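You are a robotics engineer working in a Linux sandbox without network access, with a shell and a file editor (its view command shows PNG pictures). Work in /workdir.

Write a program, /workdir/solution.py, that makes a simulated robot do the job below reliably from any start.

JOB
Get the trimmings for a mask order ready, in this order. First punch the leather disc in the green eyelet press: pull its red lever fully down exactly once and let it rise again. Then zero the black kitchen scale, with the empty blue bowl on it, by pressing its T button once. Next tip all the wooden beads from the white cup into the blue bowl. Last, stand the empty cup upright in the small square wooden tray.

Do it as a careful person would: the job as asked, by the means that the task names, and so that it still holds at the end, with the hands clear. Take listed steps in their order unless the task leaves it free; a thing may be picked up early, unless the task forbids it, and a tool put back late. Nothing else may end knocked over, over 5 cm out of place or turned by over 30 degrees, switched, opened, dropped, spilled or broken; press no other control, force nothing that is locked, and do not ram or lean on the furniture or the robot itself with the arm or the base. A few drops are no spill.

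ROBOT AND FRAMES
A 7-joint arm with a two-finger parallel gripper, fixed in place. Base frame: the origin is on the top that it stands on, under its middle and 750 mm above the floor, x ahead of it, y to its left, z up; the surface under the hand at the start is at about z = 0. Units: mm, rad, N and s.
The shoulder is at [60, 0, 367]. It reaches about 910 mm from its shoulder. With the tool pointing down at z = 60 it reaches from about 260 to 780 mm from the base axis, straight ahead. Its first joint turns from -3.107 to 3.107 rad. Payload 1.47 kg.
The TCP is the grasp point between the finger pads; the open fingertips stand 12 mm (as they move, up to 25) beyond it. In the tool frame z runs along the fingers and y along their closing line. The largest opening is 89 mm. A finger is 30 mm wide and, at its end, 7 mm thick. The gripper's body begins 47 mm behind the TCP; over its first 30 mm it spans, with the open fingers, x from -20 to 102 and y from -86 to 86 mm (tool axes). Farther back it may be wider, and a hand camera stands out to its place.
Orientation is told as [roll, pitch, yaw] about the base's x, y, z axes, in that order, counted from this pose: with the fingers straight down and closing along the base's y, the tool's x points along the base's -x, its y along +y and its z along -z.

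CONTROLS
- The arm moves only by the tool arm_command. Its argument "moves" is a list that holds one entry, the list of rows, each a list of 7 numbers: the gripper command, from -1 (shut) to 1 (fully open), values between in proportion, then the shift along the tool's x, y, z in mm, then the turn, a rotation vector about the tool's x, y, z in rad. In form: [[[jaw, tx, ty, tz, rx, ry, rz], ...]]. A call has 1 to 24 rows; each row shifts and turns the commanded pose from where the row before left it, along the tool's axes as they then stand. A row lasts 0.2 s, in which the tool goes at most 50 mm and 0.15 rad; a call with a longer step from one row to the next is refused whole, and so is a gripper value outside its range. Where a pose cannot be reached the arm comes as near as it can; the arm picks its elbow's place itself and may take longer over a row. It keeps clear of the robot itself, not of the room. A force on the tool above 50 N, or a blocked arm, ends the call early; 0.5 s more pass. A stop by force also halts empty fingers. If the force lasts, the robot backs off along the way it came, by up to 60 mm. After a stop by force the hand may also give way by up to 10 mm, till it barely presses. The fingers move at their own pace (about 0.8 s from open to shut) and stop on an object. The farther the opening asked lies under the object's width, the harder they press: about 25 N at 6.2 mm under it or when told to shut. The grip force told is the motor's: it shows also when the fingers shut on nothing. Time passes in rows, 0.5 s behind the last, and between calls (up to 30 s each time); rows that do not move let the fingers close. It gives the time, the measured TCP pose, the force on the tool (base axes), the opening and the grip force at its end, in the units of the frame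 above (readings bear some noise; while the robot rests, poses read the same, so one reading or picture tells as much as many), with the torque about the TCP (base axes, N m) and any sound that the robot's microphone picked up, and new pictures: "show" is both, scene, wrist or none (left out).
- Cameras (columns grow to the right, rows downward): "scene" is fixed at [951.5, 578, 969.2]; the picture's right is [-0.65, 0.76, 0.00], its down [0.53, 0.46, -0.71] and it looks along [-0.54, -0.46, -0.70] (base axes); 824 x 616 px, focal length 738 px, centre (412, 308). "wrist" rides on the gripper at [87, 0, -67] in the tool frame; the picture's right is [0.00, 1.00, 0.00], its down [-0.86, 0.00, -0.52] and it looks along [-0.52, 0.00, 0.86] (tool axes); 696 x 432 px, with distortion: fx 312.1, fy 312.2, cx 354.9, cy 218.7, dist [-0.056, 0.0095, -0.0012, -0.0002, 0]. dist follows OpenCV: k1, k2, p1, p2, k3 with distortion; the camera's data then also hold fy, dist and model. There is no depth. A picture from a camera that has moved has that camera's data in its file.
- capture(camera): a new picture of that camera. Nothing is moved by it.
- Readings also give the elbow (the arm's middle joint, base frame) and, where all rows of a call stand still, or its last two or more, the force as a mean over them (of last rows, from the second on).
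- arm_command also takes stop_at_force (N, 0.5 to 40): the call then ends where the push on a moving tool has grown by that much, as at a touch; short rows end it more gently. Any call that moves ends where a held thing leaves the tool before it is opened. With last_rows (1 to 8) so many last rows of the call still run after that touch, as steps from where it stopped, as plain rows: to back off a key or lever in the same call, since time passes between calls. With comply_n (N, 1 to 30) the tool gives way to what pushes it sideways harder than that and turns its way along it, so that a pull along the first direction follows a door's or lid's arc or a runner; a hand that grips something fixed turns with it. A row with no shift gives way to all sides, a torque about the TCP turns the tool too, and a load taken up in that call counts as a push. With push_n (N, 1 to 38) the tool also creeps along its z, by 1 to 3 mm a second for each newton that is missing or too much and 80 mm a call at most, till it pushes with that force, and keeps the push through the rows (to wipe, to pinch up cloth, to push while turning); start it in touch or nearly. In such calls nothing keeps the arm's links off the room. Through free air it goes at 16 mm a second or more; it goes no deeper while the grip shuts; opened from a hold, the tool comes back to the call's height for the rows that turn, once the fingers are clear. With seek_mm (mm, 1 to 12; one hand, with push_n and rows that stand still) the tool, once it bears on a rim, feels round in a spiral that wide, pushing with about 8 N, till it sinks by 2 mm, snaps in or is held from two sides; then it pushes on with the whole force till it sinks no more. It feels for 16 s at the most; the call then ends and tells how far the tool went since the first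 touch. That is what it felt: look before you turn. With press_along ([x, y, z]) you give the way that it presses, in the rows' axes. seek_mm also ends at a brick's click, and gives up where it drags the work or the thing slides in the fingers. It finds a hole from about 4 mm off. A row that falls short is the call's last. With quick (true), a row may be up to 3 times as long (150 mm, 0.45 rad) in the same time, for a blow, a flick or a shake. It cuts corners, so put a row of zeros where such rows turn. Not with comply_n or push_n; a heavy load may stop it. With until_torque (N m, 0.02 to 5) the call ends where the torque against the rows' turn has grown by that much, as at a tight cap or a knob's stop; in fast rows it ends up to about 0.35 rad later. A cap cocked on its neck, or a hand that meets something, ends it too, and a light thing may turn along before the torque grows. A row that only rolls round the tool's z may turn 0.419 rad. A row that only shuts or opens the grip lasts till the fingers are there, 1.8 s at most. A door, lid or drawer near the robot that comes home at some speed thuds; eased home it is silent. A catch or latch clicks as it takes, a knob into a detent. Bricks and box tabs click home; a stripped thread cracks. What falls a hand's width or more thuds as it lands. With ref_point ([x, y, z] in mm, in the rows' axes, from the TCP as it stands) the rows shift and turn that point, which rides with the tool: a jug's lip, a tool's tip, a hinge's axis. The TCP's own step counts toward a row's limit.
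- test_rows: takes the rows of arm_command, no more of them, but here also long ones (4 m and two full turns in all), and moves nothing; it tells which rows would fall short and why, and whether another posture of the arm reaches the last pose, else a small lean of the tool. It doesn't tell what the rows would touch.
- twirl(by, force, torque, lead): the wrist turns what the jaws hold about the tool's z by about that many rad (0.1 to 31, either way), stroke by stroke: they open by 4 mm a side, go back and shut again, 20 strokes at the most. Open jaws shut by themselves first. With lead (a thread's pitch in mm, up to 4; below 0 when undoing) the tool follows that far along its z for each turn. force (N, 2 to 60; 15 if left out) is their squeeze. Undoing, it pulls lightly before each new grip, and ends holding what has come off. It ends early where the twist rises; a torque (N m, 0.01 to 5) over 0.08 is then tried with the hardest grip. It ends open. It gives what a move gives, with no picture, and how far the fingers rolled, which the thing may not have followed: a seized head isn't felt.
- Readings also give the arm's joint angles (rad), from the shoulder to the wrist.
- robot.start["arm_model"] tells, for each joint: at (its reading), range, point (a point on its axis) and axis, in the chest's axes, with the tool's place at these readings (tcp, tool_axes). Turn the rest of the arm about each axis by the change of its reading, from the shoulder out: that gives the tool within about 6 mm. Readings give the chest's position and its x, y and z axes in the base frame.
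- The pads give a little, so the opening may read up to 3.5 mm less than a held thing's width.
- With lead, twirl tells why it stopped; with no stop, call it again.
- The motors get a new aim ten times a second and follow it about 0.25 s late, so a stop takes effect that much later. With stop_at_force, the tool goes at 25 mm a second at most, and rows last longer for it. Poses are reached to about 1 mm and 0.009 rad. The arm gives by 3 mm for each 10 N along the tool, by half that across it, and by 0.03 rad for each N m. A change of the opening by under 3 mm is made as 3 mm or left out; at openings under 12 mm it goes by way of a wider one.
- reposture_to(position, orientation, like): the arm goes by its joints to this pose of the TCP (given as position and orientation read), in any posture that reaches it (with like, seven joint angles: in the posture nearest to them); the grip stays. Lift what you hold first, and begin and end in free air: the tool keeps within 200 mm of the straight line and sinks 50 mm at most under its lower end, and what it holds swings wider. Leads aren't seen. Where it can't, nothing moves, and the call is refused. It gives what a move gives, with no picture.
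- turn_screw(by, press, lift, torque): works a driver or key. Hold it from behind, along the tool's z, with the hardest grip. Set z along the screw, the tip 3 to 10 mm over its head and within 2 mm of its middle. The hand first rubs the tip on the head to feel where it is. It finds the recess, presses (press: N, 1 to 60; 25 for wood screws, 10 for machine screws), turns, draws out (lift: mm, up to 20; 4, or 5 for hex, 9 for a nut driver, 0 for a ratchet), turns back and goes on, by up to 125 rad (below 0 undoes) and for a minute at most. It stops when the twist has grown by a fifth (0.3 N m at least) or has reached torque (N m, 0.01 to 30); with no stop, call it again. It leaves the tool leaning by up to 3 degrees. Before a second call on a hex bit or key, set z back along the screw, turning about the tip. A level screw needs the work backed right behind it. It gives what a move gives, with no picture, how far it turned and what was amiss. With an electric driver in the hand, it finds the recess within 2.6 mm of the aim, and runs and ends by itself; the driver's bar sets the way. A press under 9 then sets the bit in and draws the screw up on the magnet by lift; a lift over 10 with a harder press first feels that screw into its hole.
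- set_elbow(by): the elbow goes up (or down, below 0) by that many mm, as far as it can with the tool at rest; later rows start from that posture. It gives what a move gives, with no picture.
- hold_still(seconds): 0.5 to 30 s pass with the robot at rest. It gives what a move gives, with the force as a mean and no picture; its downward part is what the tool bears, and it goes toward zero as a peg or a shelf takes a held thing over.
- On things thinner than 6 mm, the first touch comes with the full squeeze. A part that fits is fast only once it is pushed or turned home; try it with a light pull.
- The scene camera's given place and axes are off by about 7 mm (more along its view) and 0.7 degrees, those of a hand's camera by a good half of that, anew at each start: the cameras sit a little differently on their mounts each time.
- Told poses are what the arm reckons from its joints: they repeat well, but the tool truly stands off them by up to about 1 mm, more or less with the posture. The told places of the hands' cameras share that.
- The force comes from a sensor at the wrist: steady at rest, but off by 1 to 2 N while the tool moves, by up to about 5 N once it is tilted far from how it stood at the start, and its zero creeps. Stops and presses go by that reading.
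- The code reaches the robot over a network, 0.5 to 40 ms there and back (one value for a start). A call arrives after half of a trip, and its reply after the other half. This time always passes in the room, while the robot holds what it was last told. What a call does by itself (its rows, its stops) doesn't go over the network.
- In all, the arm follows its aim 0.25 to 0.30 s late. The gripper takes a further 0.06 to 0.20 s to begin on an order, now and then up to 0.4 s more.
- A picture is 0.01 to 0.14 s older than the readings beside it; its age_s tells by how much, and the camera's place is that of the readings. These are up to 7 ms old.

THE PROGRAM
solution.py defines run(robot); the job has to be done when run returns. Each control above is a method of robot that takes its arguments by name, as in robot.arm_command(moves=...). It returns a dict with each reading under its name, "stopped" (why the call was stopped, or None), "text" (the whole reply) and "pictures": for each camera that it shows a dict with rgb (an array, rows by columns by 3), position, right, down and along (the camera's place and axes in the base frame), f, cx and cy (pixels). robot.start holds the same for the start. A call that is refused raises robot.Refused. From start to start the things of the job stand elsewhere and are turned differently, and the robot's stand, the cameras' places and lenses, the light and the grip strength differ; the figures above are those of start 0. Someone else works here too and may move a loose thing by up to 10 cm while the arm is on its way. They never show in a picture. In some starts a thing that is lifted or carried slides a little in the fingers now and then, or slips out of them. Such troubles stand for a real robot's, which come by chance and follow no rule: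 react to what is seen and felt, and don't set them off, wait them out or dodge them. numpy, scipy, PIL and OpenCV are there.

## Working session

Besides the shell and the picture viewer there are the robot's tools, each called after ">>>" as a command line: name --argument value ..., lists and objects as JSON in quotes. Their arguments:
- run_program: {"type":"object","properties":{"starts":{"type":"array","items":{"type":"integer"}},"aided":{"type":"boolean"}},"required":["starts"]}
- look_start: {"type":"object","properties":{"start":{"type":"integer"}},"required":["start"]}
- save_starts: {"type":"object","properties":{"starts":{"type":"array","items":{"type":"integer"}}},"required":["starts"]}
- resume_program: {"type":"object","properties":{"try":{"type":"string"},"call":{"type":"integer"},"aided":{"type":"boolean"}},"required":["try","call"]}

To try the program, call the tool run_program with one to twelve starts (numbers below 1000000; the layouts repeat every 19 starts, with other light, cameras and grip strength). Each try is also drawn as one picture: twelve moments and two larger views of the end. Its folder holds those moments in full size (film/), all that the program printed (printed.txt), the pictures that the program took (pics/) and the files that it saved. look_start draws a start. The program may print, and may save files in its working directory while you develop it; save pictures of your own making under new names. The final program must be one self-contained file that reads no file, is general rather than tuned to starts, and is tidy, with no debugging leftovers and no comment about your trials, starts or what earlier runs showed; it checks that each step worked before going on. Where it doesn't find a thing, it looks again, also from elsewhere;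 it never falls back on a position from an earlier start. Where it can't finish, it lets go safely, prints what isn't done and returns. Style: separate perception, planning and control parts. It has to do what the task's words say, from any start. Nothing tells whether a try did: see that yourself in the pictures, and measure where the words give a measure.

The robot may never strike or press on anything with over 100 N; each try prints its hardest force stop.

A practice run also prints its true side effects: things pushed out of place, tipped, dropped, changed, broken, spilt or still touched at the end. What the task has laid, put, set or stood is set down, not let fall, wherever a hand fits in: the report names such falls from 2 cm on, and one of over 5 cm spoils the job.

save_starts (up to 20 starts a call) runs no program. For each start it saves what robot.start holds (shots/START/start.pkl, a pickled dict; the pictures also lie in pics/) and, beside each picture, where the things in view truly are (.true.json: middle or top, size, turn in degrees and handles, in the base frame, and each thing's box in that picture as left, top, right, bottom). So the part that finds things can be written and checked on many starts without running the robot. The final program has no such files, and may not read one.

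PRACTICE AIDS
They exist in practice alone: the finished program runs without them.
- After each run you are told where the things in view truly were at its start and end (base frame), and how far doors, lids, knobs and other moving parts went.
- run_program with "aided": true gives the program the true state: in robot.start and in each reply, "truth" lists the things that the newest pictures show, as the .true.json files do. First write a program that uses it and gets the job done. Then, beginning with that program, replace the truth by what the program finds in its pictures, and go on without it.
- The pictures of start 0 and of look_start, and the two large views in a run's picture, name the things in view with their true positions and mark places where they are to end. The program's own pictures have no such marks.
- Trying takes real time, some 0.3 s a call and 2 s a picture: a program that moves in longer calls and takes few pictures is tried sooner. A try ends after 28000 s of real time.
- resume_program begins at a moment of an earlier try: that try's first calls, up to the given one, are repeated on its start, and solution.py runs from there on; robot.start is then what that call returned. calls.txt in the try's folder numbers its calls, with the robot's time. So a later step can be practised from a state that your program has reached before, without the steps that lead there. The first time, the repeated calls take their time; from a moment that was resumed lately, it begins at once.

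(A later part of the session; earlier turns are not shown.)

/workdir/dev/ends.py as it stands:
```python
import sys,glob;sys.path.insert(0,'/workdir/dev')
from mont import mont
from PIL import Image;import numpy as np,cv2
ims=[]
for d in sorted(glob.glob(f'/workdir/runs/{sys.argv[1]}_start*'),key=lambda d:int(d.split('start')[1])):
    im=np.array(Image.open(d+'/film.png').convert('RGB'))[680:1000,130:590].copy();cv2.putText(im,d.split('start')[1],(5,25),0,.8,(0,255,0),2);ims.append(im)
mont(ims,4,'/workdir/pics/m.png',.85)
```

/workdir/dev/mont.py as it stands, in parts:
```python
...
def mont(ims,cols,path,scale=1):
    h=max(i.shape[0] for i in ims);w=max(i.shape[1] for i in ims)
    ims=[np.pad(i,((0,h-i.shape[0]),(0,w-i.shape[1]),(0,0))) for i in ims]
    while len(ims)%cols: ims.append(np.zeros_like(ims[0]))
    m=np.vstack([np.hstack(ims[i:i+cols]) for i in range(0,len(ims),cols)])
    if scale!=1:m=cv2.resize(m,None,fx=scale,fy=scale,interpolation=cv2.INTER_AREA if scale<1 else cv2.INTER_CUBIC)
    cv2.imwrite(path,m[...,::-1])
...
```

View /workdir/pics/m.png

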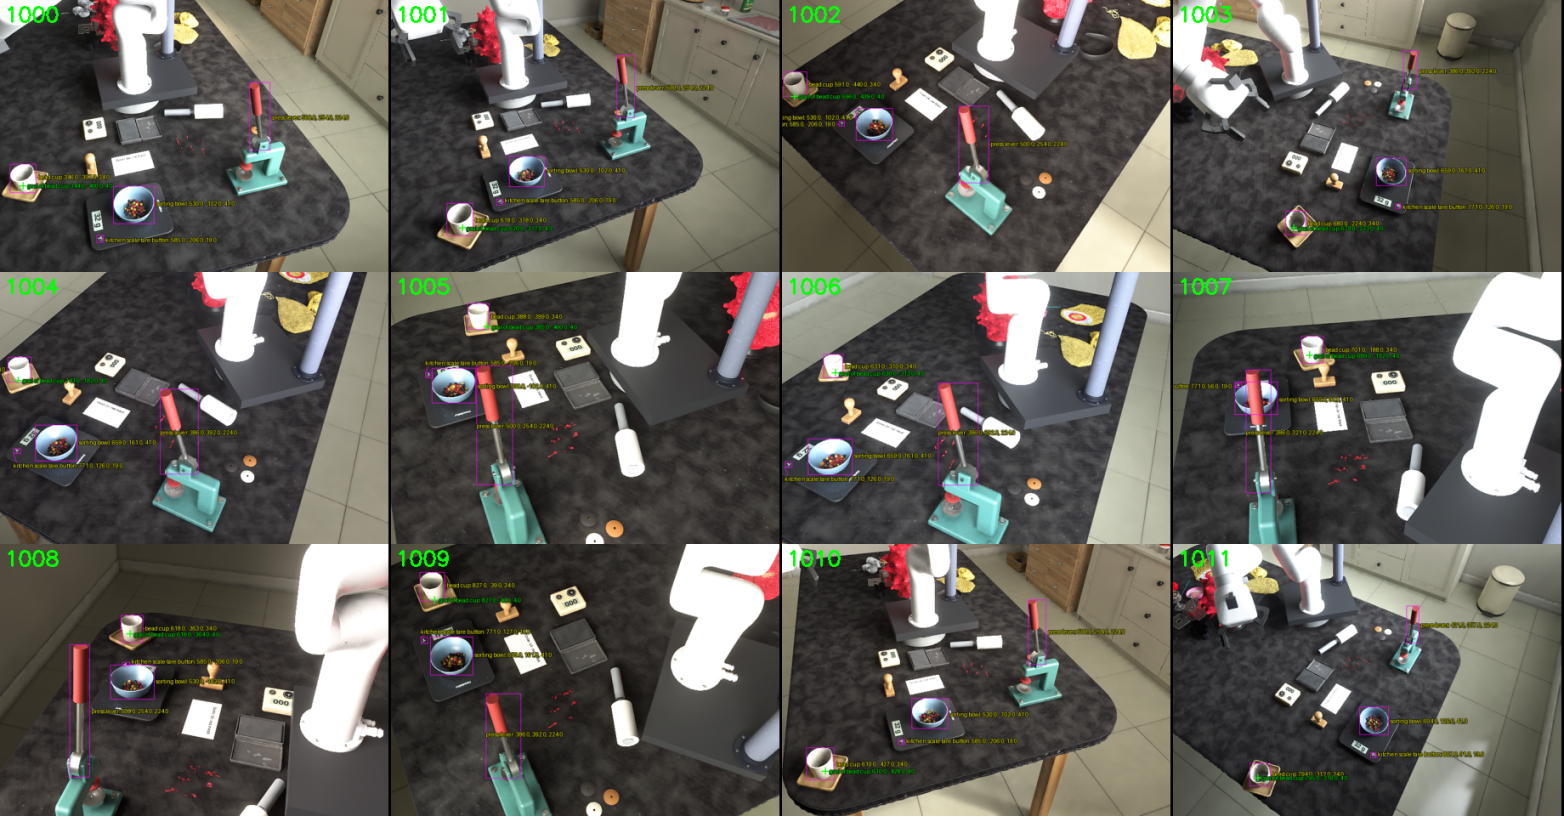

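View /workdir/runs/047_start1000/film.png

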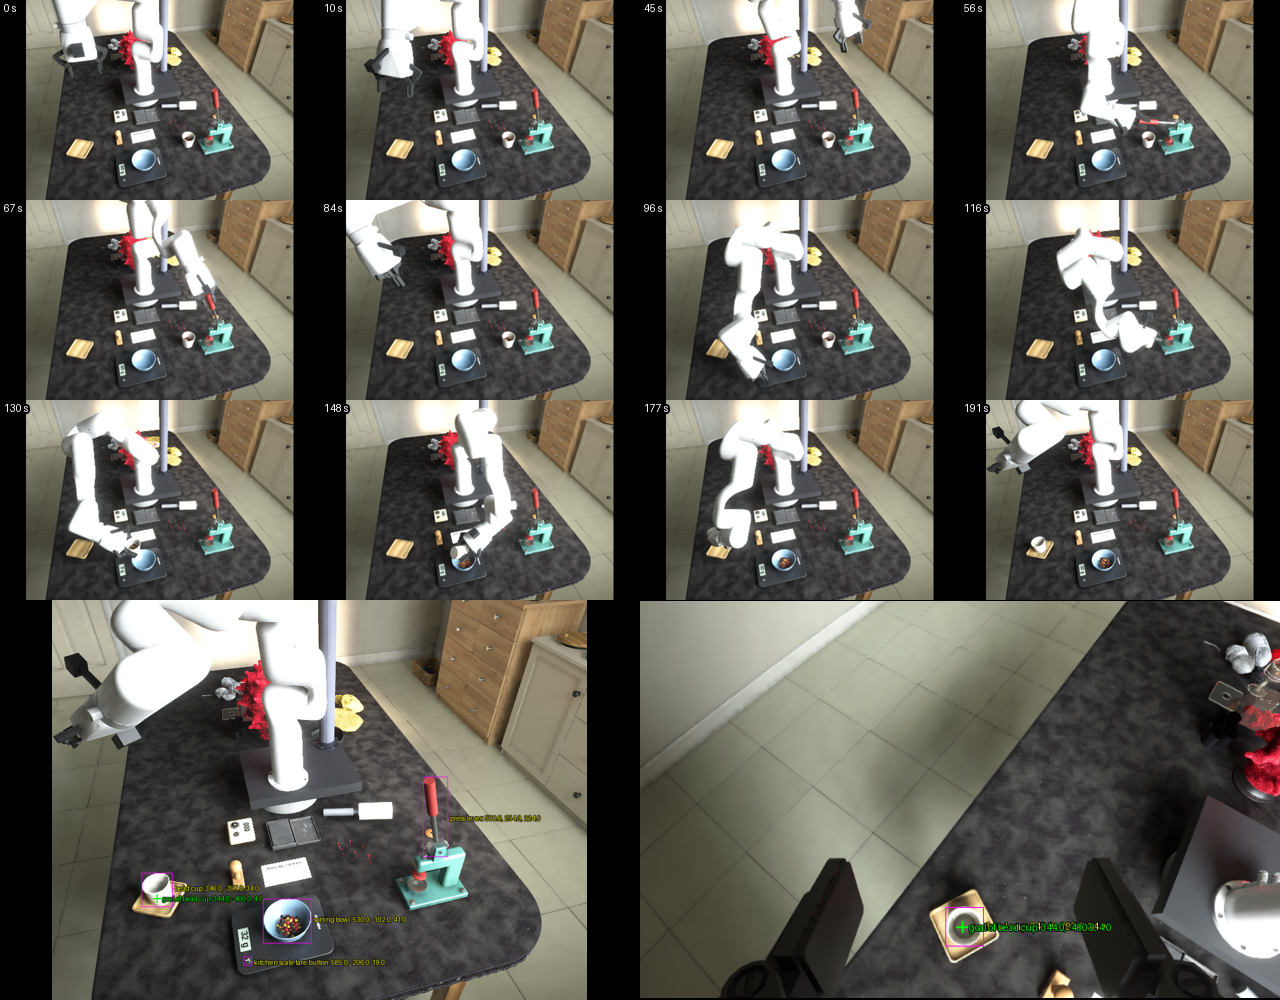

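>>> run_program --starts '[1012,1013,1014,1015,1016,1017,1018,1019,1020,1021,1022,1023]' --aided false

```text
start 1012: the program ran to its end; ended at 198 s after 110 calls; force stops 0; side effects: none; picture: runs/048_start1012/film.png
truly, at the start (base frame, mm): press lever middle [386.0, 392.0, 224.0], turned to -0.0 degrees (shut 0.0, open 65.0); kitchen scale tare button middle [771.0, 126.0, 19.0], slid to -0.0 (shut 0.0, open 2.0); bead cup middle [373.0, 242.0, 30.0], turned -121.0 degrees; sorting bowl middle [659.0, 161.0, 41.0], turned 45.0 degrees; wooden tray top [839.0, 13.0, 4.0], turned 85.0 degrees
truly, at the end (base frame, mm): press lever middle [386.0, 392.0, 224.0], turned to -0.0 degrees (shut 0.0, open 65.0); kitchen scale tare button middle [771.0, 126.0, 19.0], slid to -0.0 (shut 0.0, open 2.0); bead cup middle [836.0, 15.0, 34.0], turned 91.0 degrees; sorting bowl middle [659.0, 161.0, 41.0], turned 45.0 degrees; wooden tray top [839.0, 13.0, 4.0], turned 85.0 degrees
truly, parts that move: press lever turns from 0 (shut) to 65 (open) degrees: -0 at the start, -0 to 65 on the way, -0 at the end; kitchen scale tare button slides from 0 (shut) to 2 (open) mm: -0 at the start, -0 to 1.4 on the way, -0 at the end; press ram slides from 0 (shut) to 24 (open) mm: -0 at the start, -0 to 23.5 on the way, -0 at the end; roll of sticky tape turns from 0 (shut) to 360 (open) degrees: 0 at the start, 0 to 0 on the way, 0 at the end; zero key slides from 0 (shut) to 2 (open) mm: -0 at the start, -0 to -0 on the way, -0 at the end; count key slides from 0 (shut) to 2 (open) mm: -0 at the start, -0 to -0 on the way, -0 at the end

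start 1013: the program ran to its end; ended at 196 s after 108 calls; force stops 0; side effects: none; picture: runs/048_start1013/film.png
truly, at the start (base frame, mm): press lever middle [421.0, 357.0, 224.0], turned to -0.0 degrees (shut 0.0, open 65.0); kitchen scale tare button middle [807.0, 91.0, 19.0], slid to -0.0 (shut 0.0, open 2.0); bead cup middle [316.0, 259.0, 30.0], turned -150.0 degrees; sorting bowl middle [694.0, 126.0, 41.0], turned 45.0 degrees; wooden tray top [899.0, -26.0, 4.0], turned -54.0 degrees
truly, at the end (base frame, mm): press lever middle [421.0, 357.0, 224.0], turned to -0.0 degrees (shut 0.0, open 65.0); kitchen scale tare button middle [807.0, 91.0, 19.0], slid to -0.0 (shut 0.0, open 2.0); bead cup middle [888.0, -25.0, 34.0], turned 74.0 degrees; sorting bowl middle [694.0, 126.0, 41.0], turned 45.0 degrees; wooden tray top [899.0, -26.0, 4.0], turned -54.0 degrees
truly, parts that move: press lever turns from 0 (shut) to 65 (open) degrees: -0 at the start, -0 to 65 on the way, -0 at the end; kitchen scale tare button slides from 0 (shut) to 2 (open) mm: -0 at the start, -0 to 1.5 on the way, -0 at the end; press ram slides from 0 (shut) to 24 (open) mm: -0 at the start, -0 to 23.5 on the way, -0 at the end; roll of sticky tape turns from 0 (shut) to 360 (open) degrees: 0 at the start, 0 to 0 on the way, 0 at the end; zero key slides from 0 (shut) to 2 (open) mm: -0 at the start, -0 to -0 on the way, -0 at the end; count key slides from 0 (shut) to 2 (open) mm: -0 at the start, -0 to -0 on the way, -0 at the end

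start 1014: the program ran to its end; ended at 184 s after 108 calls; force stops 0; side effects: none; picture: runs/048_start1014/film.png
truly, at the start (base frame, mm): press lever middle [386.0, 392.0, 224.0], turned to -0.0 degrees (shut 0.0, open 65.0); kitchen scale tare button middle [771.0, 126.0, 19.0], slid to -0.0 (shut 0.0, open 2.0); bead cup middle [238.0, 269.0, 30.0], turned 163.0 degrees; sorting bowl middle [659.0, 161.0, 41.0], turned 45.0 degrees; wooden tray top [612.0, -225.0, 4.0], turned -58.0 degrees
truly, at the end (base frame, mm): press lever middle [386.0, 392.0, 224.0], turned to -0.0 degrees (shut 0.0, open 65.0); kitchen scale tare button middle [771.0, 126.0, 19.0], slid to -0.0 (shut 0.0, open 2.0); bead cup middle [610.0, -225.0, 34.0], turned 33.0 degrees; sorting bowl middle [659.0, 161.0, 41.0], turned 45.0 degrees; wooden tray top [612.0, -225.0, 4.0], turned -58.0 degrees
truly, parts that move: press lever turns from 0 (shut) to 65 (open) degrees: -0 at the start, -0 to 65 on the way, -0 at the end; kitchen scale tare button slides from 0 (shut) to 2 (open) mm: -0 at the start, -0 to 1.4 on the way, -0 at the end; press ram slides from 0 (shut) to 24 (open) mm: -0 at the start, -0 to 23.5 on the way, -0 at the end; roll of sticky tape turns from 0 (shut) to 360 (open) degrees: 0 at the start, 0 to 0 on the way, 0 at the end; zero key slides from 0 (shut) to 2 (open) mm: -0 at the start, -0 to -0 on the way, -0 at the end; count key slides from 0 (shut) to 2 (open) mm: -0 at the start, -0 to -0 on the way, -0 at the end

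start 1015: the program ran to its end; ended at 197 s after 111 calls; force stops 0; side effects: none; picture: runs/048_start1015/film.png
truly, at the start (base frame, mm): press lever middle [386.0, 392.0, 224.0], turned to -0.0 degrees (shut 0.0, open 65.0); kitchen scale tare button middle [771.0, 126.0, 19.0], slid to -0.0 (shut 0.0, open 2.0); bead cup middle [502.0, 266.0, 30.0], turned -49.0 degrees; sorting bowl middle [659.0, 161.0, 41.0], turned 45.0 degrees; wooden tray top [689.0, -108.0, 4.0], turned 19.0 degrees
truly, at the end (base frame, mm): press lever middle [386.0, 392.0, 224.0], turned to -0.0 degrees (shut 0.0, open 65.0); kitchen scale tare button middle [771.0, 126.0, 19.0], slid to -0.0 (shut 0.0, open 2.0); bead cup middle [687.0, -108.0, 34.0], turned -104.0 degrees; sorting bowl middle [659.0, 161.0, 41.0], turned 45.0 degrees; wooden tray top [689.0, -108.0, 4.0], turned 19.0 degrees
truly, parts that move: press lever turns from 0 (shut) to 65 (open) degrees: -0 at the start, -0 to 65 on the way, -0 at the end; kitchen scale tare button slides from 0 (shut) to 2 (open) mm: -0 at the start, -0 to 1.4 on the way, -0 at the end; press ram slides from 0 (shut) to 24 (open) mm: -0 at the start, -0 to 23.5 on the way, -0 at the end; roll of sticky tape turns from 0 (shut) to 360 (open) degrees: 0 at the start, 0 to 0 on the way, 0 at the end; zero key slides from 0 (shut) to 2 (open) mm: -0 at the start, -0 to -0 on the way, -0 at the end; count key slides from 0 (shut) to 2 (open) mm: -0 at the start, -0 to -0 on the way, -0 at the end

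start 1016: the program ran to its end; ended at 181 s after 106 calls; force stops 0; side effects: none; picture: runs/048_start1016/film.png
truly, at the start (base frame, mm): press lever middle [386.0, 392.0, 224.0], turned to -0.0 degrees (shut 0.0, open 65.0); kitchen scale tare button middle [771.0, 126.0, 19.0], slid to -0.0 (shut 0.0, open 2.0); bead cup middle [351.0, 205.0, 30.0], turned 86.0 degrees; sorting bowl middle [659.0, 161.0, 41.0], turned 45.0 degrees; wooden tray top [794.0, -106.0, 4.0], turned -99.0 degrees; press ram middle [396.0, 382.0, 109.0], slid to -0.0 (shut 0.0, open 24.0)
truly, at the end (base frame, mm): press lever middle [386.0, 392.0, 224.0], turned to -0.0 degrees (shut 0.0, open 65.0); kitchen scale tare button middle [771.0, 126.0, 19.0], slid to -0.0 (shut 0.0, open 2.0); bead cup middle [791.0, -106.0, 34.0], turned -12.0 degrees; sorting bowl middle [659.0, 161.0, 41.0], turned 45.0 degrees; wooden tray top [794.0, -106.0, 4.0], turned -99.0 degrees
truly, parts that move: press lever turns from 0 (shut) to 65 (open) degrees: -0 at the start, -0 to 65 on the way, -0 at the end; kitchen scale tare button slides from 0 (shut) to 2 (open) mm: -0 at the start, -0 to 1.6 on the way, -0 at the end; press ram slides from 0 (shut) to 24 (open) mm: -0 at the start, -0 to 23.5 on the way, -0 at the end; roll of sticky tape turns from 0 (shut) to 360 (open) degrees: 0 at the start, 0 to 0 on the way, 0 at the end; zero key slides from 0 (shut) to 2 (open) mm: -0 at the start, -0 to -0 on the way, -0 at the end; count key slides from 0 (shut) to 2 (open) mm: -0 at the start, -0 to -0 on the way, -0 at the end

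start 1017: the program ran to its end; ended at 196 s after 109 calls; force stops 0; side effects: none; picture: runs/048_start1017/film.png
truly, at the start (base frame, mm): press lever middle [386.0, 392.0, 224.0], turned to -0.0 degrees (shut 0.0, open 65.0); kitchen scale tare button middle [771.0, 126.0, 19.0], slid to -0.0 (shut 0.0, open 2.0); bead cup middle [430.0, 215.0, 30.0], turned 96.0 degrees; sorting bowl middle [659.0, 161.0, 41.0], turned 45.0 degrees; wooden tray top [695.0, -261.0, 4.0], turned 101.0 degrees
truly, at the end (base frame, mm): press lever middle [386.0, 392.0, 224.0], turned to -0.0 degrees (shut 0.0, open 65.0); kitchen scale tare button middle [771.0, 126.0, 19.0], slid to -0.0 (shut 0.0, open 2.0); bead cup middle [692.0, -262.0, 34.0], turned -2.0 degrees; sorting bowl middle [659.0, 161.0, 41.0], turned 45.0 degrees; wooden tray top [695.0, -261.0, 4.0], turned 101.0 degrees
truly, parts that move: press lever turns from 0 (shut) to 65 (open) degrees: -0 at the start, -0 to 65 on the way, -0 at the end; kitchen scale tare button slides from 0 (shut) to 2 (open) mm: -0 at the start, -0 to 1.3 on the way, -0 at the end; press ram slides from 0 (shut) to 24 (open) mm: -0 at the start, -0 to 23.5 on the way, -0 at the end; roll of sticky tape turns from 0 (shut) to 360 (open) degrees: 0 at the start, 0 to 0 on the way, 0 at the end; zero key slides from 0 (shut) to 2 (open) mm: -0 at the start, -0 to -0 on the way, -0 at the end; count key slides from 0 (shut) to 2 (open) mm: -0 at the start, -0 to -0 on the way, -0 at the end

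start 1018: the program ran to its end; ended at 182 s after 106 calls; force stops 0; side effects: none; picture: runs/048_start1018/film.png
truly, at the start (base frame, mm): press lever middle [386.0, 392.0, 224.0], turned to -0.0 degrees (shut 0.0, open 65.0); kitchen scale tare button middle [771.0, 127.0, 19.0], slid to -0.0 (shut 0.0, open 2.0); bead cup middle [585.0, 308.0, 30.0], turned 153.0 degrees; sorting bowl middle [659.0, 161.0, 41.0], turned 45.0 degrees; wooden tray top [870.0, -74.0, 4.0], turned -27.0 degrees
truly, at the end (base frame, mm): press lever middle [386.0, 392.0, 224.0], turned to -0.0 degrees (shut 0.0, open 65.0); kitchen scale tare button middle [771.0, 127.0, 19.0], slid to -0.0 (shut 0.0, open 2.0); bead cup middle [867.0, -71.0, 34.0], turned 132.0 degrees; sorting bowl middle [659.0, 161.0, 41.0], turned 45.0 degrees; wooden tray top [870.0, -74.0, 4.0], turned -27.0 degrees
truly, parts that move: press lever turns from 0 (shut) to 65 (open) degrees: -0 at the start, -0 to 65 on the way, -0 at the end; kitchen scale tare button slides from 0 (shut) to 2 (open) mm: -0 at the start, -0 to 1.3 on the way, -0 at the end; press ram slides from 0 (shut) to 24 (open) mm: -0 at the start, -0 to 23.5 on the way, -0 at the end; roll of sticky tape turns from 0 (shut) to 360 (open) degrees: 0 at the start, 0 to 0 on the way, 0 at the end; zero key slides from 0 (shut) to 2 (open) mm: -0 at the start, -0 to -0 on the way, -0 at the end; count key slides from 0 (shut) to 2 (open) mm: -0 at the start, -0 to -0 on the way, -0 at the end

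start 1019: the program ran to its end; ended at 190 s after 119 calls; force stops 0; side effects: none; picture: runs/048_start1019/film.png
truly, at the start (base frame, mm): press lever middle [500.0, 254.0, 224.0], turned to -0.0 degrees (shut 0.0, open 65.0); kitchen scale tare button middle [585.0, -206.0, 19.0], slid to -0.0 (shut 0.0, open 2.0); bead cup middle [456.0, 146.0, 30.0], turned -26.0 degrees; sorting bowl middle [530.0, -102.0, 41.0], turned 0.0 degrees; wooden tray top [344.0, -400.0, 4.0], turned 153.0 degrees
truly, at the end (base frame, mm): press lever middle [500.0, 254.0, 224.0], turned to -0.0 degrees (shut 0.0, open 65.0); kitchen scale tare button middle [585.0, -206.0, 19.0], slid to -0.0 (shut 0.0, open 2.0); bead cup middle [347.0, -398.0, 34.0], turned 84.0 degrees; sorting bowl middle [530.0, -102.0, 41.0], turned 0.0 degrees; wooden tray top [344.0, -400.0, 4.0], turned 153.0 degrees
truly, parts that move: press lever turns from 0 (shut) to 65 (open) degrees: -0 at the start, -0 to 65 on the way, -0 at the end; kitchen scale tare button slides from 0 (shut) to 2 (open) mm: -0 at the start, -0 to 1.6 on the way, -0 at the end; press ram slides from 0 (shut) to 24 (open) mm: -0 at the start, -0 to 23.5 on the way, -0 at the end; roll of sticky tape turns from 0 (shut) to 360 (open) degrees: 0 at the start, 0 to 0 on the way, 0 at the end; zero key slides from 0 (shut) to 2 (open) mm: -0 at the start, -0 to -0 on the way, -0 at the end; count key slides from 0 (shut) to 2 (open) mm: -0 at the start, -0 to -0 on the way, -0 at the end

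start 1020: the program ran to its end; ended at 188 s after 114 calls; force stops 0; side effects: none; picture: runs/048_start1020/film.png
truly, at the start (base frame, mm): press lever middle [500.0, 254.0, 224.0], turned to -0.0 degrees (shut 0.0, open 65.0); kitchen scale tare button middle [585.0, -206.0, 19.0], slid to -0.0 (shut 0.0, open 2.0); bead cup middle [419.0, 196.0, 30.0], turned -52.0 degrees; sorting bowl middle [530.0, -102.0, 41.0], turned 0.0 degrees; wooden tray top [620.0, -317.0, 4.0], turned -43.0 degrees
truly, at the end (base frame, mm): press lever middle [500.0, 254.0, 224.0], turned to -0.0 degrees (shut 0.0, open 65.0); kitchen scale tare button middle [585.0, -206.0, 19.0], slid to -0.0 (shut 0.0, open 2.0); bead cup middle [623.0, -316.0, 34.0], turned -111.0 degrees; sorting bowl middle [530.0, -102.0, 41.0], turned 0.0 degrees; wooden tray top [620.0, -317.0, 4.0], turned -43.0 degrees
truly, parts that move: press lever turns from 0 (shut) to 65 (open) degrees: -0 at the start, -0 to 65 on the way, -0 at the end; kitchen scale tare button slides from 0 (shut) to 2 (open) mm: -0 at the start, -0 to 1.6 on the way, -0 at the end; press ram slides from 0 (shut) to 24 (open) mm: -0 at the start, -0 to 23.5 on the way, -0 at the end; roll of sticky tape turns from 0 (shut) to 360 (open) degrees: 0 at the start, 0 to 0 on the way, 0 at the end; zero key slides from 0 (shut) to 2 (open) mm: -0 at the start, -0 to -0 on the way, -0 at the end; count key slides from 0 (shut) to 2 (open) mm: -0 at the start, -0 to -0 on the way, -0 at the end

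start 1021: the program ran to its end; ended at 192 s after 110 calls; force stops 0; side effects: none; picture: runs/048_start1021/film.png
truly, at the start (base frame, mm): press lever middle [500.0, 254.0, 224.0], turned to -0.0 degrees (shut 0.0, open 65.0); kitchen scale tare button middle [585.0, -206.0, 19.0], slid to -0.0 (shut 0.0, open 2.0); bead cup middle [569.0, 131.0, 30.0], turned -52.0 degrees; sorting bowl middle [530.0, -102.0, 41.0], turned 0.0 degrees; wooden tray top [596.0, -439.0, 4.0], turned -178.0 degrees
truly, at the end (base frame, mm): press lever middle [500.0, 254.0, 224.0], turned to -0.0 degrees (shut 0.0, open 65.0); kitchen scale tare button middle [585.0, -206.0, 19.0], slid to -0.0 (shut 0.0, open 2.0); bead cup middle [592.0, -437.0, 34.0], turned -164.0 degrees; sorting bowl middle [530.0, -102.0, 41.0], turned 0.0 degrees; wooden tray top [596.0, -439.0, 4.0], turned -178.0 degrees
truly, parts that move: press lever turns from 0 (shut) to 65 (open) degrees: -0 at the start, -0 to 65 on the way, -0 at the end; kitchen scale tare button slides from 0 (shut) to 2 (open) mm: -0 at the start, -0 to 1.6 on the way, -0 at the end; press ram slides from 0 (shut) to 24 (open) mm: -0 at the start, -0 to 23.5 on the way, -0 at the end; roll of sticky tape turns from 0 (shut) to 360 (open) degrees: 0 at the start, 0 to 0 on the way, 0 at the end; zero key slides from 0 (shut) to 2 (open) mm: -0 at the start, -0 to -0 on the way, -0 at the end; count key slides from 0 (shut) to 2 (open) mm: -0 at the start, -0 to -0 on the way, -0 at the end

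start 1022: the program ran to its end; ended at 240 s after 141 calls; force stops 0; side effects: none; picture: runs/048_start1022/film.png
truly, at the start (base frame, mm): press lever middle [386.0, 392.0, 224.0], turned to -0.0 degrees (shut 0.0, open 65.0); kitchen scale tare button middle [771.0, 126.0, 19.0], slid to -0.0 (shut 0.0, open 2.0); bead cup middle [506.0, 343.0, 30.0], turned 7.0 degrees; sorting bowl middle [659.0, 161.0, 41.0], turned 45.0 degrees; wooden tray top [679.0, -223.0, 4.0], turned 112.0 degrees; press ram middle [396.0, 382.0, 109.0], slid to -0.0 (shut 0.0, open 24.0)
truly, at the end (base frame, mm): press lever middle [386.0, 392.0, 224.0], turned to -0.0 degrees (shut 0.0, open 65.0); kitchen scale tare button middle [771.0, 126.0, 19.0], slid to -0.0 (shut 0.0, open 2.0); bead cup middle [685.0, -221.0, 34.0], turned -44.0 degrees; sorting bowl middle [667.0, 151.0, 41.0], turned 43.0 degrees; wooden tray top [680.0, -223.0, 4.0], turned 112.0 degrees
truly, parts that move: press lever turns from 0 (shut) to 65 (open) degrees: -0 at the start, -0 to 65 on the way, -0 at the end; kitchen scale tare button slides from 0 (shut) to 2 (open) mm: -0 at the start, -0 to 1.5 on the way, -0 at the end; press ram slides from 0 (shut) to 24 (open) mm: -0 at the start, -0 to 23.5 on the way, -0 at the end; roll of sticky tape turns from 0 (shut) to 360 (open) degrees: 0 at the start, 0 to 0 on the way, 0 at the end; zero key slides from 0 (shut) to 2 (open) mm: -0 at the start, -0 to -0 on the way, -0 at the end; count key slides from 0 (shut) to 2 (open) mm: -0 at the start, -0 to -0 on the way, -0 at the end

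start 1023: the program ran to its end; ended at 191 s after 108 calls; force stops 0; side effects: none; picture: runs/048_start1023/film.png
truly, at the start (base frame, mm): press lever middle [386.0, 392.0, 224.0], turned to -0.0 degrees (shut 0.0, open 65.0); kitchen scale tare button middle [771.0, 126.0, 19.0], slid to -0.0 (shut 0.0, open 2.0); bead cup middle [482.0, 206.0, 30.0], turned 93.0 degrees; sorting bowl middle [659.0, 161.0, 41.0], turned 45.0 degrees; wooden tray top [743.0, -182.0, 4.0], turned -77.0 degrees
truly, at the end (base frame, mm): press lever middle [386.0, 392.0, 224.0], turned to -0.0 degrees (shut 0.0, open 65.0); kitchen scale tare button middle [771.0, 126.0, 19.0], slid to -0.0 (shut 0.0, open 2.0); bead cup middle [743.0, -181.0, 34.0], turned 47.0 degrees; sorting bowl middle [659.0, 161.0, 41.0], turned 45.0 degrees; wooden tray top [743.0, -182.0, 4.0], turned -77.0 degrees
truly, parts that move: press lever turns from 0 (shut) to 65 (open) degrees: -0 at the start, -0 to 65 on the way, -0 at the end; kitchen scale tare button slides from 0 (shut) to 2 (open) mm: -0 at the start, -0 to 1.5 on the way, -0 at the end; press ram slides from 0 (shut) to 24 (open) mm: -0 at the start, -0 to 23.5 on the way, -0 at the end; roll of sticky tape turns from 0 (shut) to 360 (open) degrees: 0 at the start, 0 to 0 on the way, 0 at the end; zero key slides from 0 (shut) to 2 (open) mm: -0 at the start, -0 to -0 on the way, -0 at the end; count key slides from 0 (shut) to 2 (open) mm: -0 at the start, -0 to -0 on the way, -0 at the end
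```

```bash
cd /workdir && for d in runs/048_*; do echo "$d: $(cat $d/printed.txt | head -5)"; done; python3 dev/ends.py 048; cut -c1-110 runs/048_start1022/calls.txt | sed -n '35,100p'; ls runs/048_start1022/pics | grep png | tr '\n' ' '; cat dev/mont.py
```

```text
runs/048_start1012: 
runs/048_start1013: 
runs/048_start1014: 
runs/048_start1015: 
runs/048_start1016: 
runs/048_start1017: 
runs/048_start1018: 
runs/048_start1019: 
runs/048_start1020: 
runs/048_start1021: 
runs/048_start1022: 
runs/048_start1023: 
35 57.1 s arm_command
36 63.3 s arm_command
37 64.6 s arm_command
38 65.8 s arm_command
39 68.3 s arm_command
40 69.7 s arm_command
41 69.7 s capture
42 71.2 s arm_command
43 72.6 s arm_command
44 73.9 s reposture_to
45 76.0 s reposture_to
46 77.3 s reposture_to
47 80.0 s arm_command
48 81.6 s arm_command
49 81.6 s capture
50 82.8 s arm_command
51 82.8 s capture
52 84.4 s arm_command
53 84.4 s capture
54 85.6 s arm_command
55 85.6 s capture
56 86.8 s arm_command
57 90.3 s arm_command
58 91.9 s reposture_to
59 93.4 s reposture_to
60 94.8 s reposture_to
61 97.2 s arm_command
62 97.2 s capture
63 98.0 s arm_command
64 101.1 s arm_command
65 101.9 s reposture_to
66 104.2 s arm_command
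67 104.3 s capture
68 105.6 s arm_command
69 108.4 s arm_command
70 109.5 s arm_command
71 112.9 s arm_command
72 114.0 s arm_command
73 115.4 s arm_command
74 115.4 s capture
75 117.0 s arm_command
76 120.0 s arm_command
77 121.7 s reposture_to
78 123.2 s reposture_to
79 124.8 s reposture_to
80 127.5 s arm_command
81 129.0 s arm_command
82 129.0 s capture
83 130.4 s arm_command
84 130.4 s capture
85 132.0 s arm_command
86 132.0 s capture
87 133.2 s arm_command
88 133.2 s capture
89 134.3 s arm_command
90 138.4 s arm_command
91 141.3 s arm_command
92 144.8 s hold_still
93 144.8 s capture
94 162.2 s arm_command
95 163.8 s arm_command
96 165.3 s reposture_to
97 166.8 s reposture_to
98 168.3 s reposture_to
99 171.2 s arm_command
100 171.2 s capture
000_scene.png 000_wrist.png 006_wrist.png 008_wrist.png 010_wrist.png 016_wrist.png 022_wrist.png 026_wrist.png 030_wrist.png 050_wrist.png 060_wrist.png 062_wrist.png 064_wrist.png 067_wrist.png 076_wrist.png 082_wrist.png 090_wrist.png 100_wrist.png 102_wrist.png 104_wrist.png 106_wrist.png 113_wrist.png 122_wrist.png 124_wrist.png 127_wrist.png 131_wrist.png 133_wrist.png 137_wrist.png 139_wrist.png 142_wrist.png 145_wrist.png 149_wrist.png 154_wrist.png 156_wrist.png 158_wrist.png 162_wrist.png 166_wrist.png import sys,pickle,cv2,numpy as np
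def mont(ims,cols,path,scale=1):
    h=max(i.shape[0] for i in ims);w=max(i.shape[1] for i in ims)
    ims=[np.pad(i,((0,h-i.shape[0]),(0,w-i.shape[1]),(0,0))) for i in ims]
    while len(ims)%cols: ims.append(np.zeros_like(ims[0]))
    m=np.vstack([np.hstack(ims[i:i+cols]) for i in range(0,len(ims),cols)])
    if scale!=1:m=cv2.resize(m,None,fx=scale,fy=scale,interpolation=cv2.INTER_AREA if scale<1 else cv2.INTER_CUBIC)
    cv2.imwrite(path,m[...,::-1])
if __name__=='__main__':
    S=pickle.load(open(sys.argv[1]+'/shots.pkl','rb'))
    ims=[s['pic']['rgb'] for s in S if s['cam']==sys.argv[2]]
    if len(sys.argv)>5: ims=[ims[int(i)] for i in sys.argv[5].split(',')]
    mont(ims,int(sys.argv[3]),'/workdir/pics/m.png',float(sys.argv[4]))
```

View /workdir/runs/048_start1022/film.png

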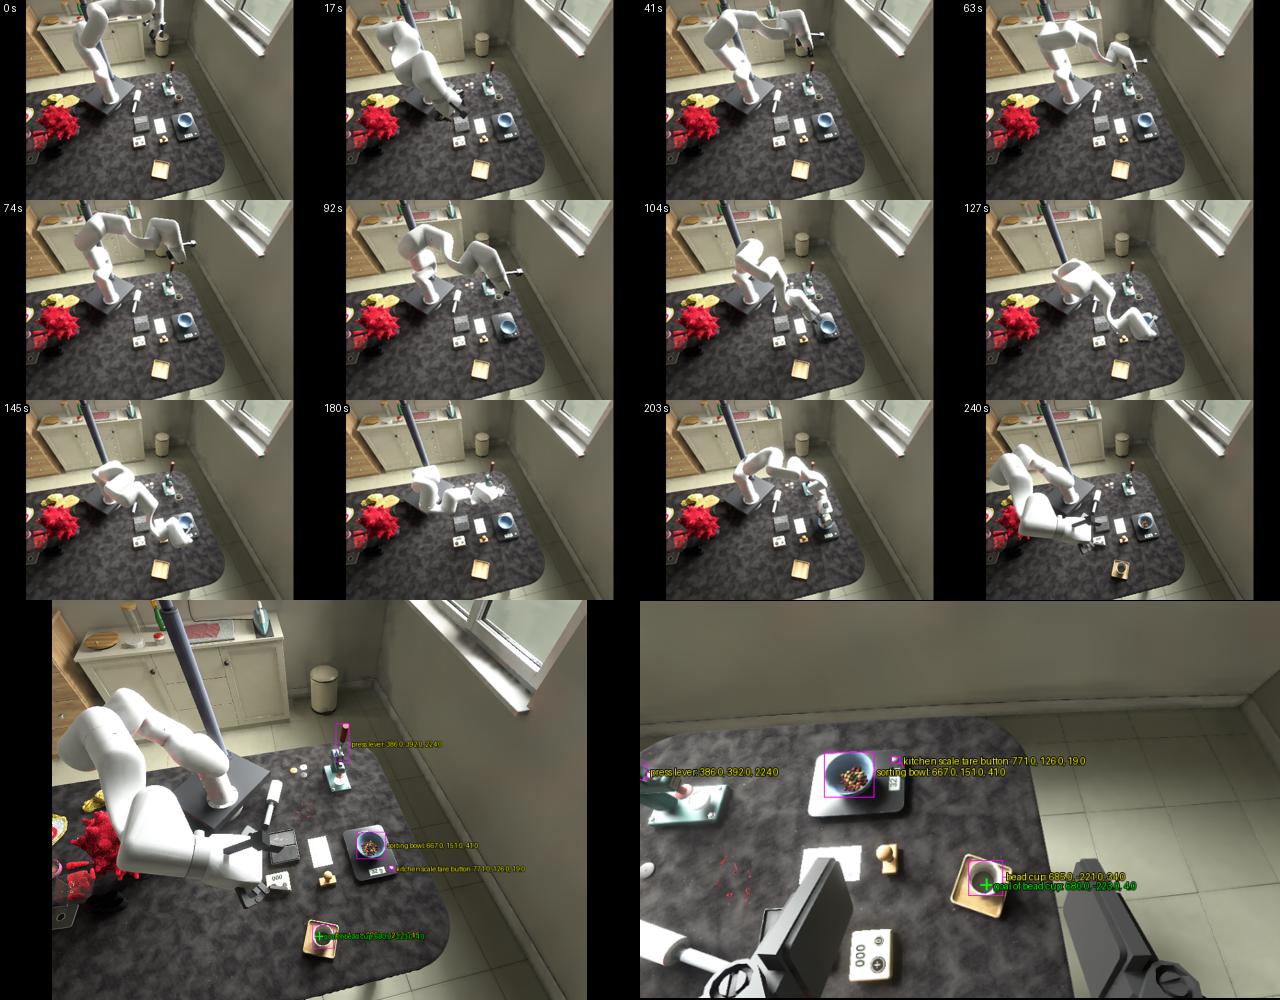

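```bash
cd /workdir && cat > dev/fin.py <<'E'
import sys,glob,re;sys.path.insert(0,'/workdir/dev')
from mont import mont
from PIL import Image;import numpy as np,cv2
def caps(d):
    rows=[l.split() for l in open(d+'/calls.txt') if l[0].isdigit()]
    pics=sorted(glob.glob(d+'/pics/*_wrist.png'))[1:]
    idx=[k for k,r in enumerate(rows) if r[3]=='capture']
    assert len(idx)==len(pics),(d,len(idx),len(pics))
    return rows,dict(zip(idx,pics))
def lab(p,t):
    im=np.array(Image.open(p).convert('RGB'));cv2.putText(im,t,(5,35),0,1.2,(0,255,0),2);return im
ds=sorted(sum([glob.glob(f'/workdir/runs/{r}_start*') for r in sys.argv[1:]],[]),key=lambda d:int(d.split('start')[1]))
A,B=[],[]
for d in ds:
    rows,pics=caps(d)
    holds=[k for k,r in enumerate(rows) if r[3]=='hold_still']
    print(d.split('start')[1],len(holds),end='; ')
    A.append(lab(pics[min(k for k in pics if k>holds[0])],d.split('start')[1]))
    B.append(lab(pics[min(k for k in pics if k>holds[-1])],d.split('start')[1]))
mont(A,4,'/workdir/pics/a.png',.55);mont(B,4,'/workdir/pics/b.png',.55)
E
python3 dev/fin.py 047 048; python3 - <<'E'
import sys;sys.path.insert(0,'/workdir/dev')
from mont import mont
from PIL import Image;import numpy as np,cv2
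ims=[]
for n in '060 062 064 067 076 082 090 100 113'.split():
    im=np.array(Image.open(f'/workdir/runs/048_start1022/pics/{n}_wrist.png').convert('RGB'));cv2.putText(im,n,(5,35),0,1.2,(0,255,0),2);ims.append(im)
mont(ims,3,'/workdir/pics/c.png',.7)
E
```

```text
1000 2; 1001 2; 1002 2; 1003 2; 1004 2; 1005 2; 1006 2; 1007 2; 1008 2; 1009 2; 1010 2; 1011 2; 1012 2; 1013 2; 1014 2; 1015 2; 1016 2; 1017 2; 1018 2; 1019 2; 1020 2; 1021 2; 1022 2; 1023 2; 
```

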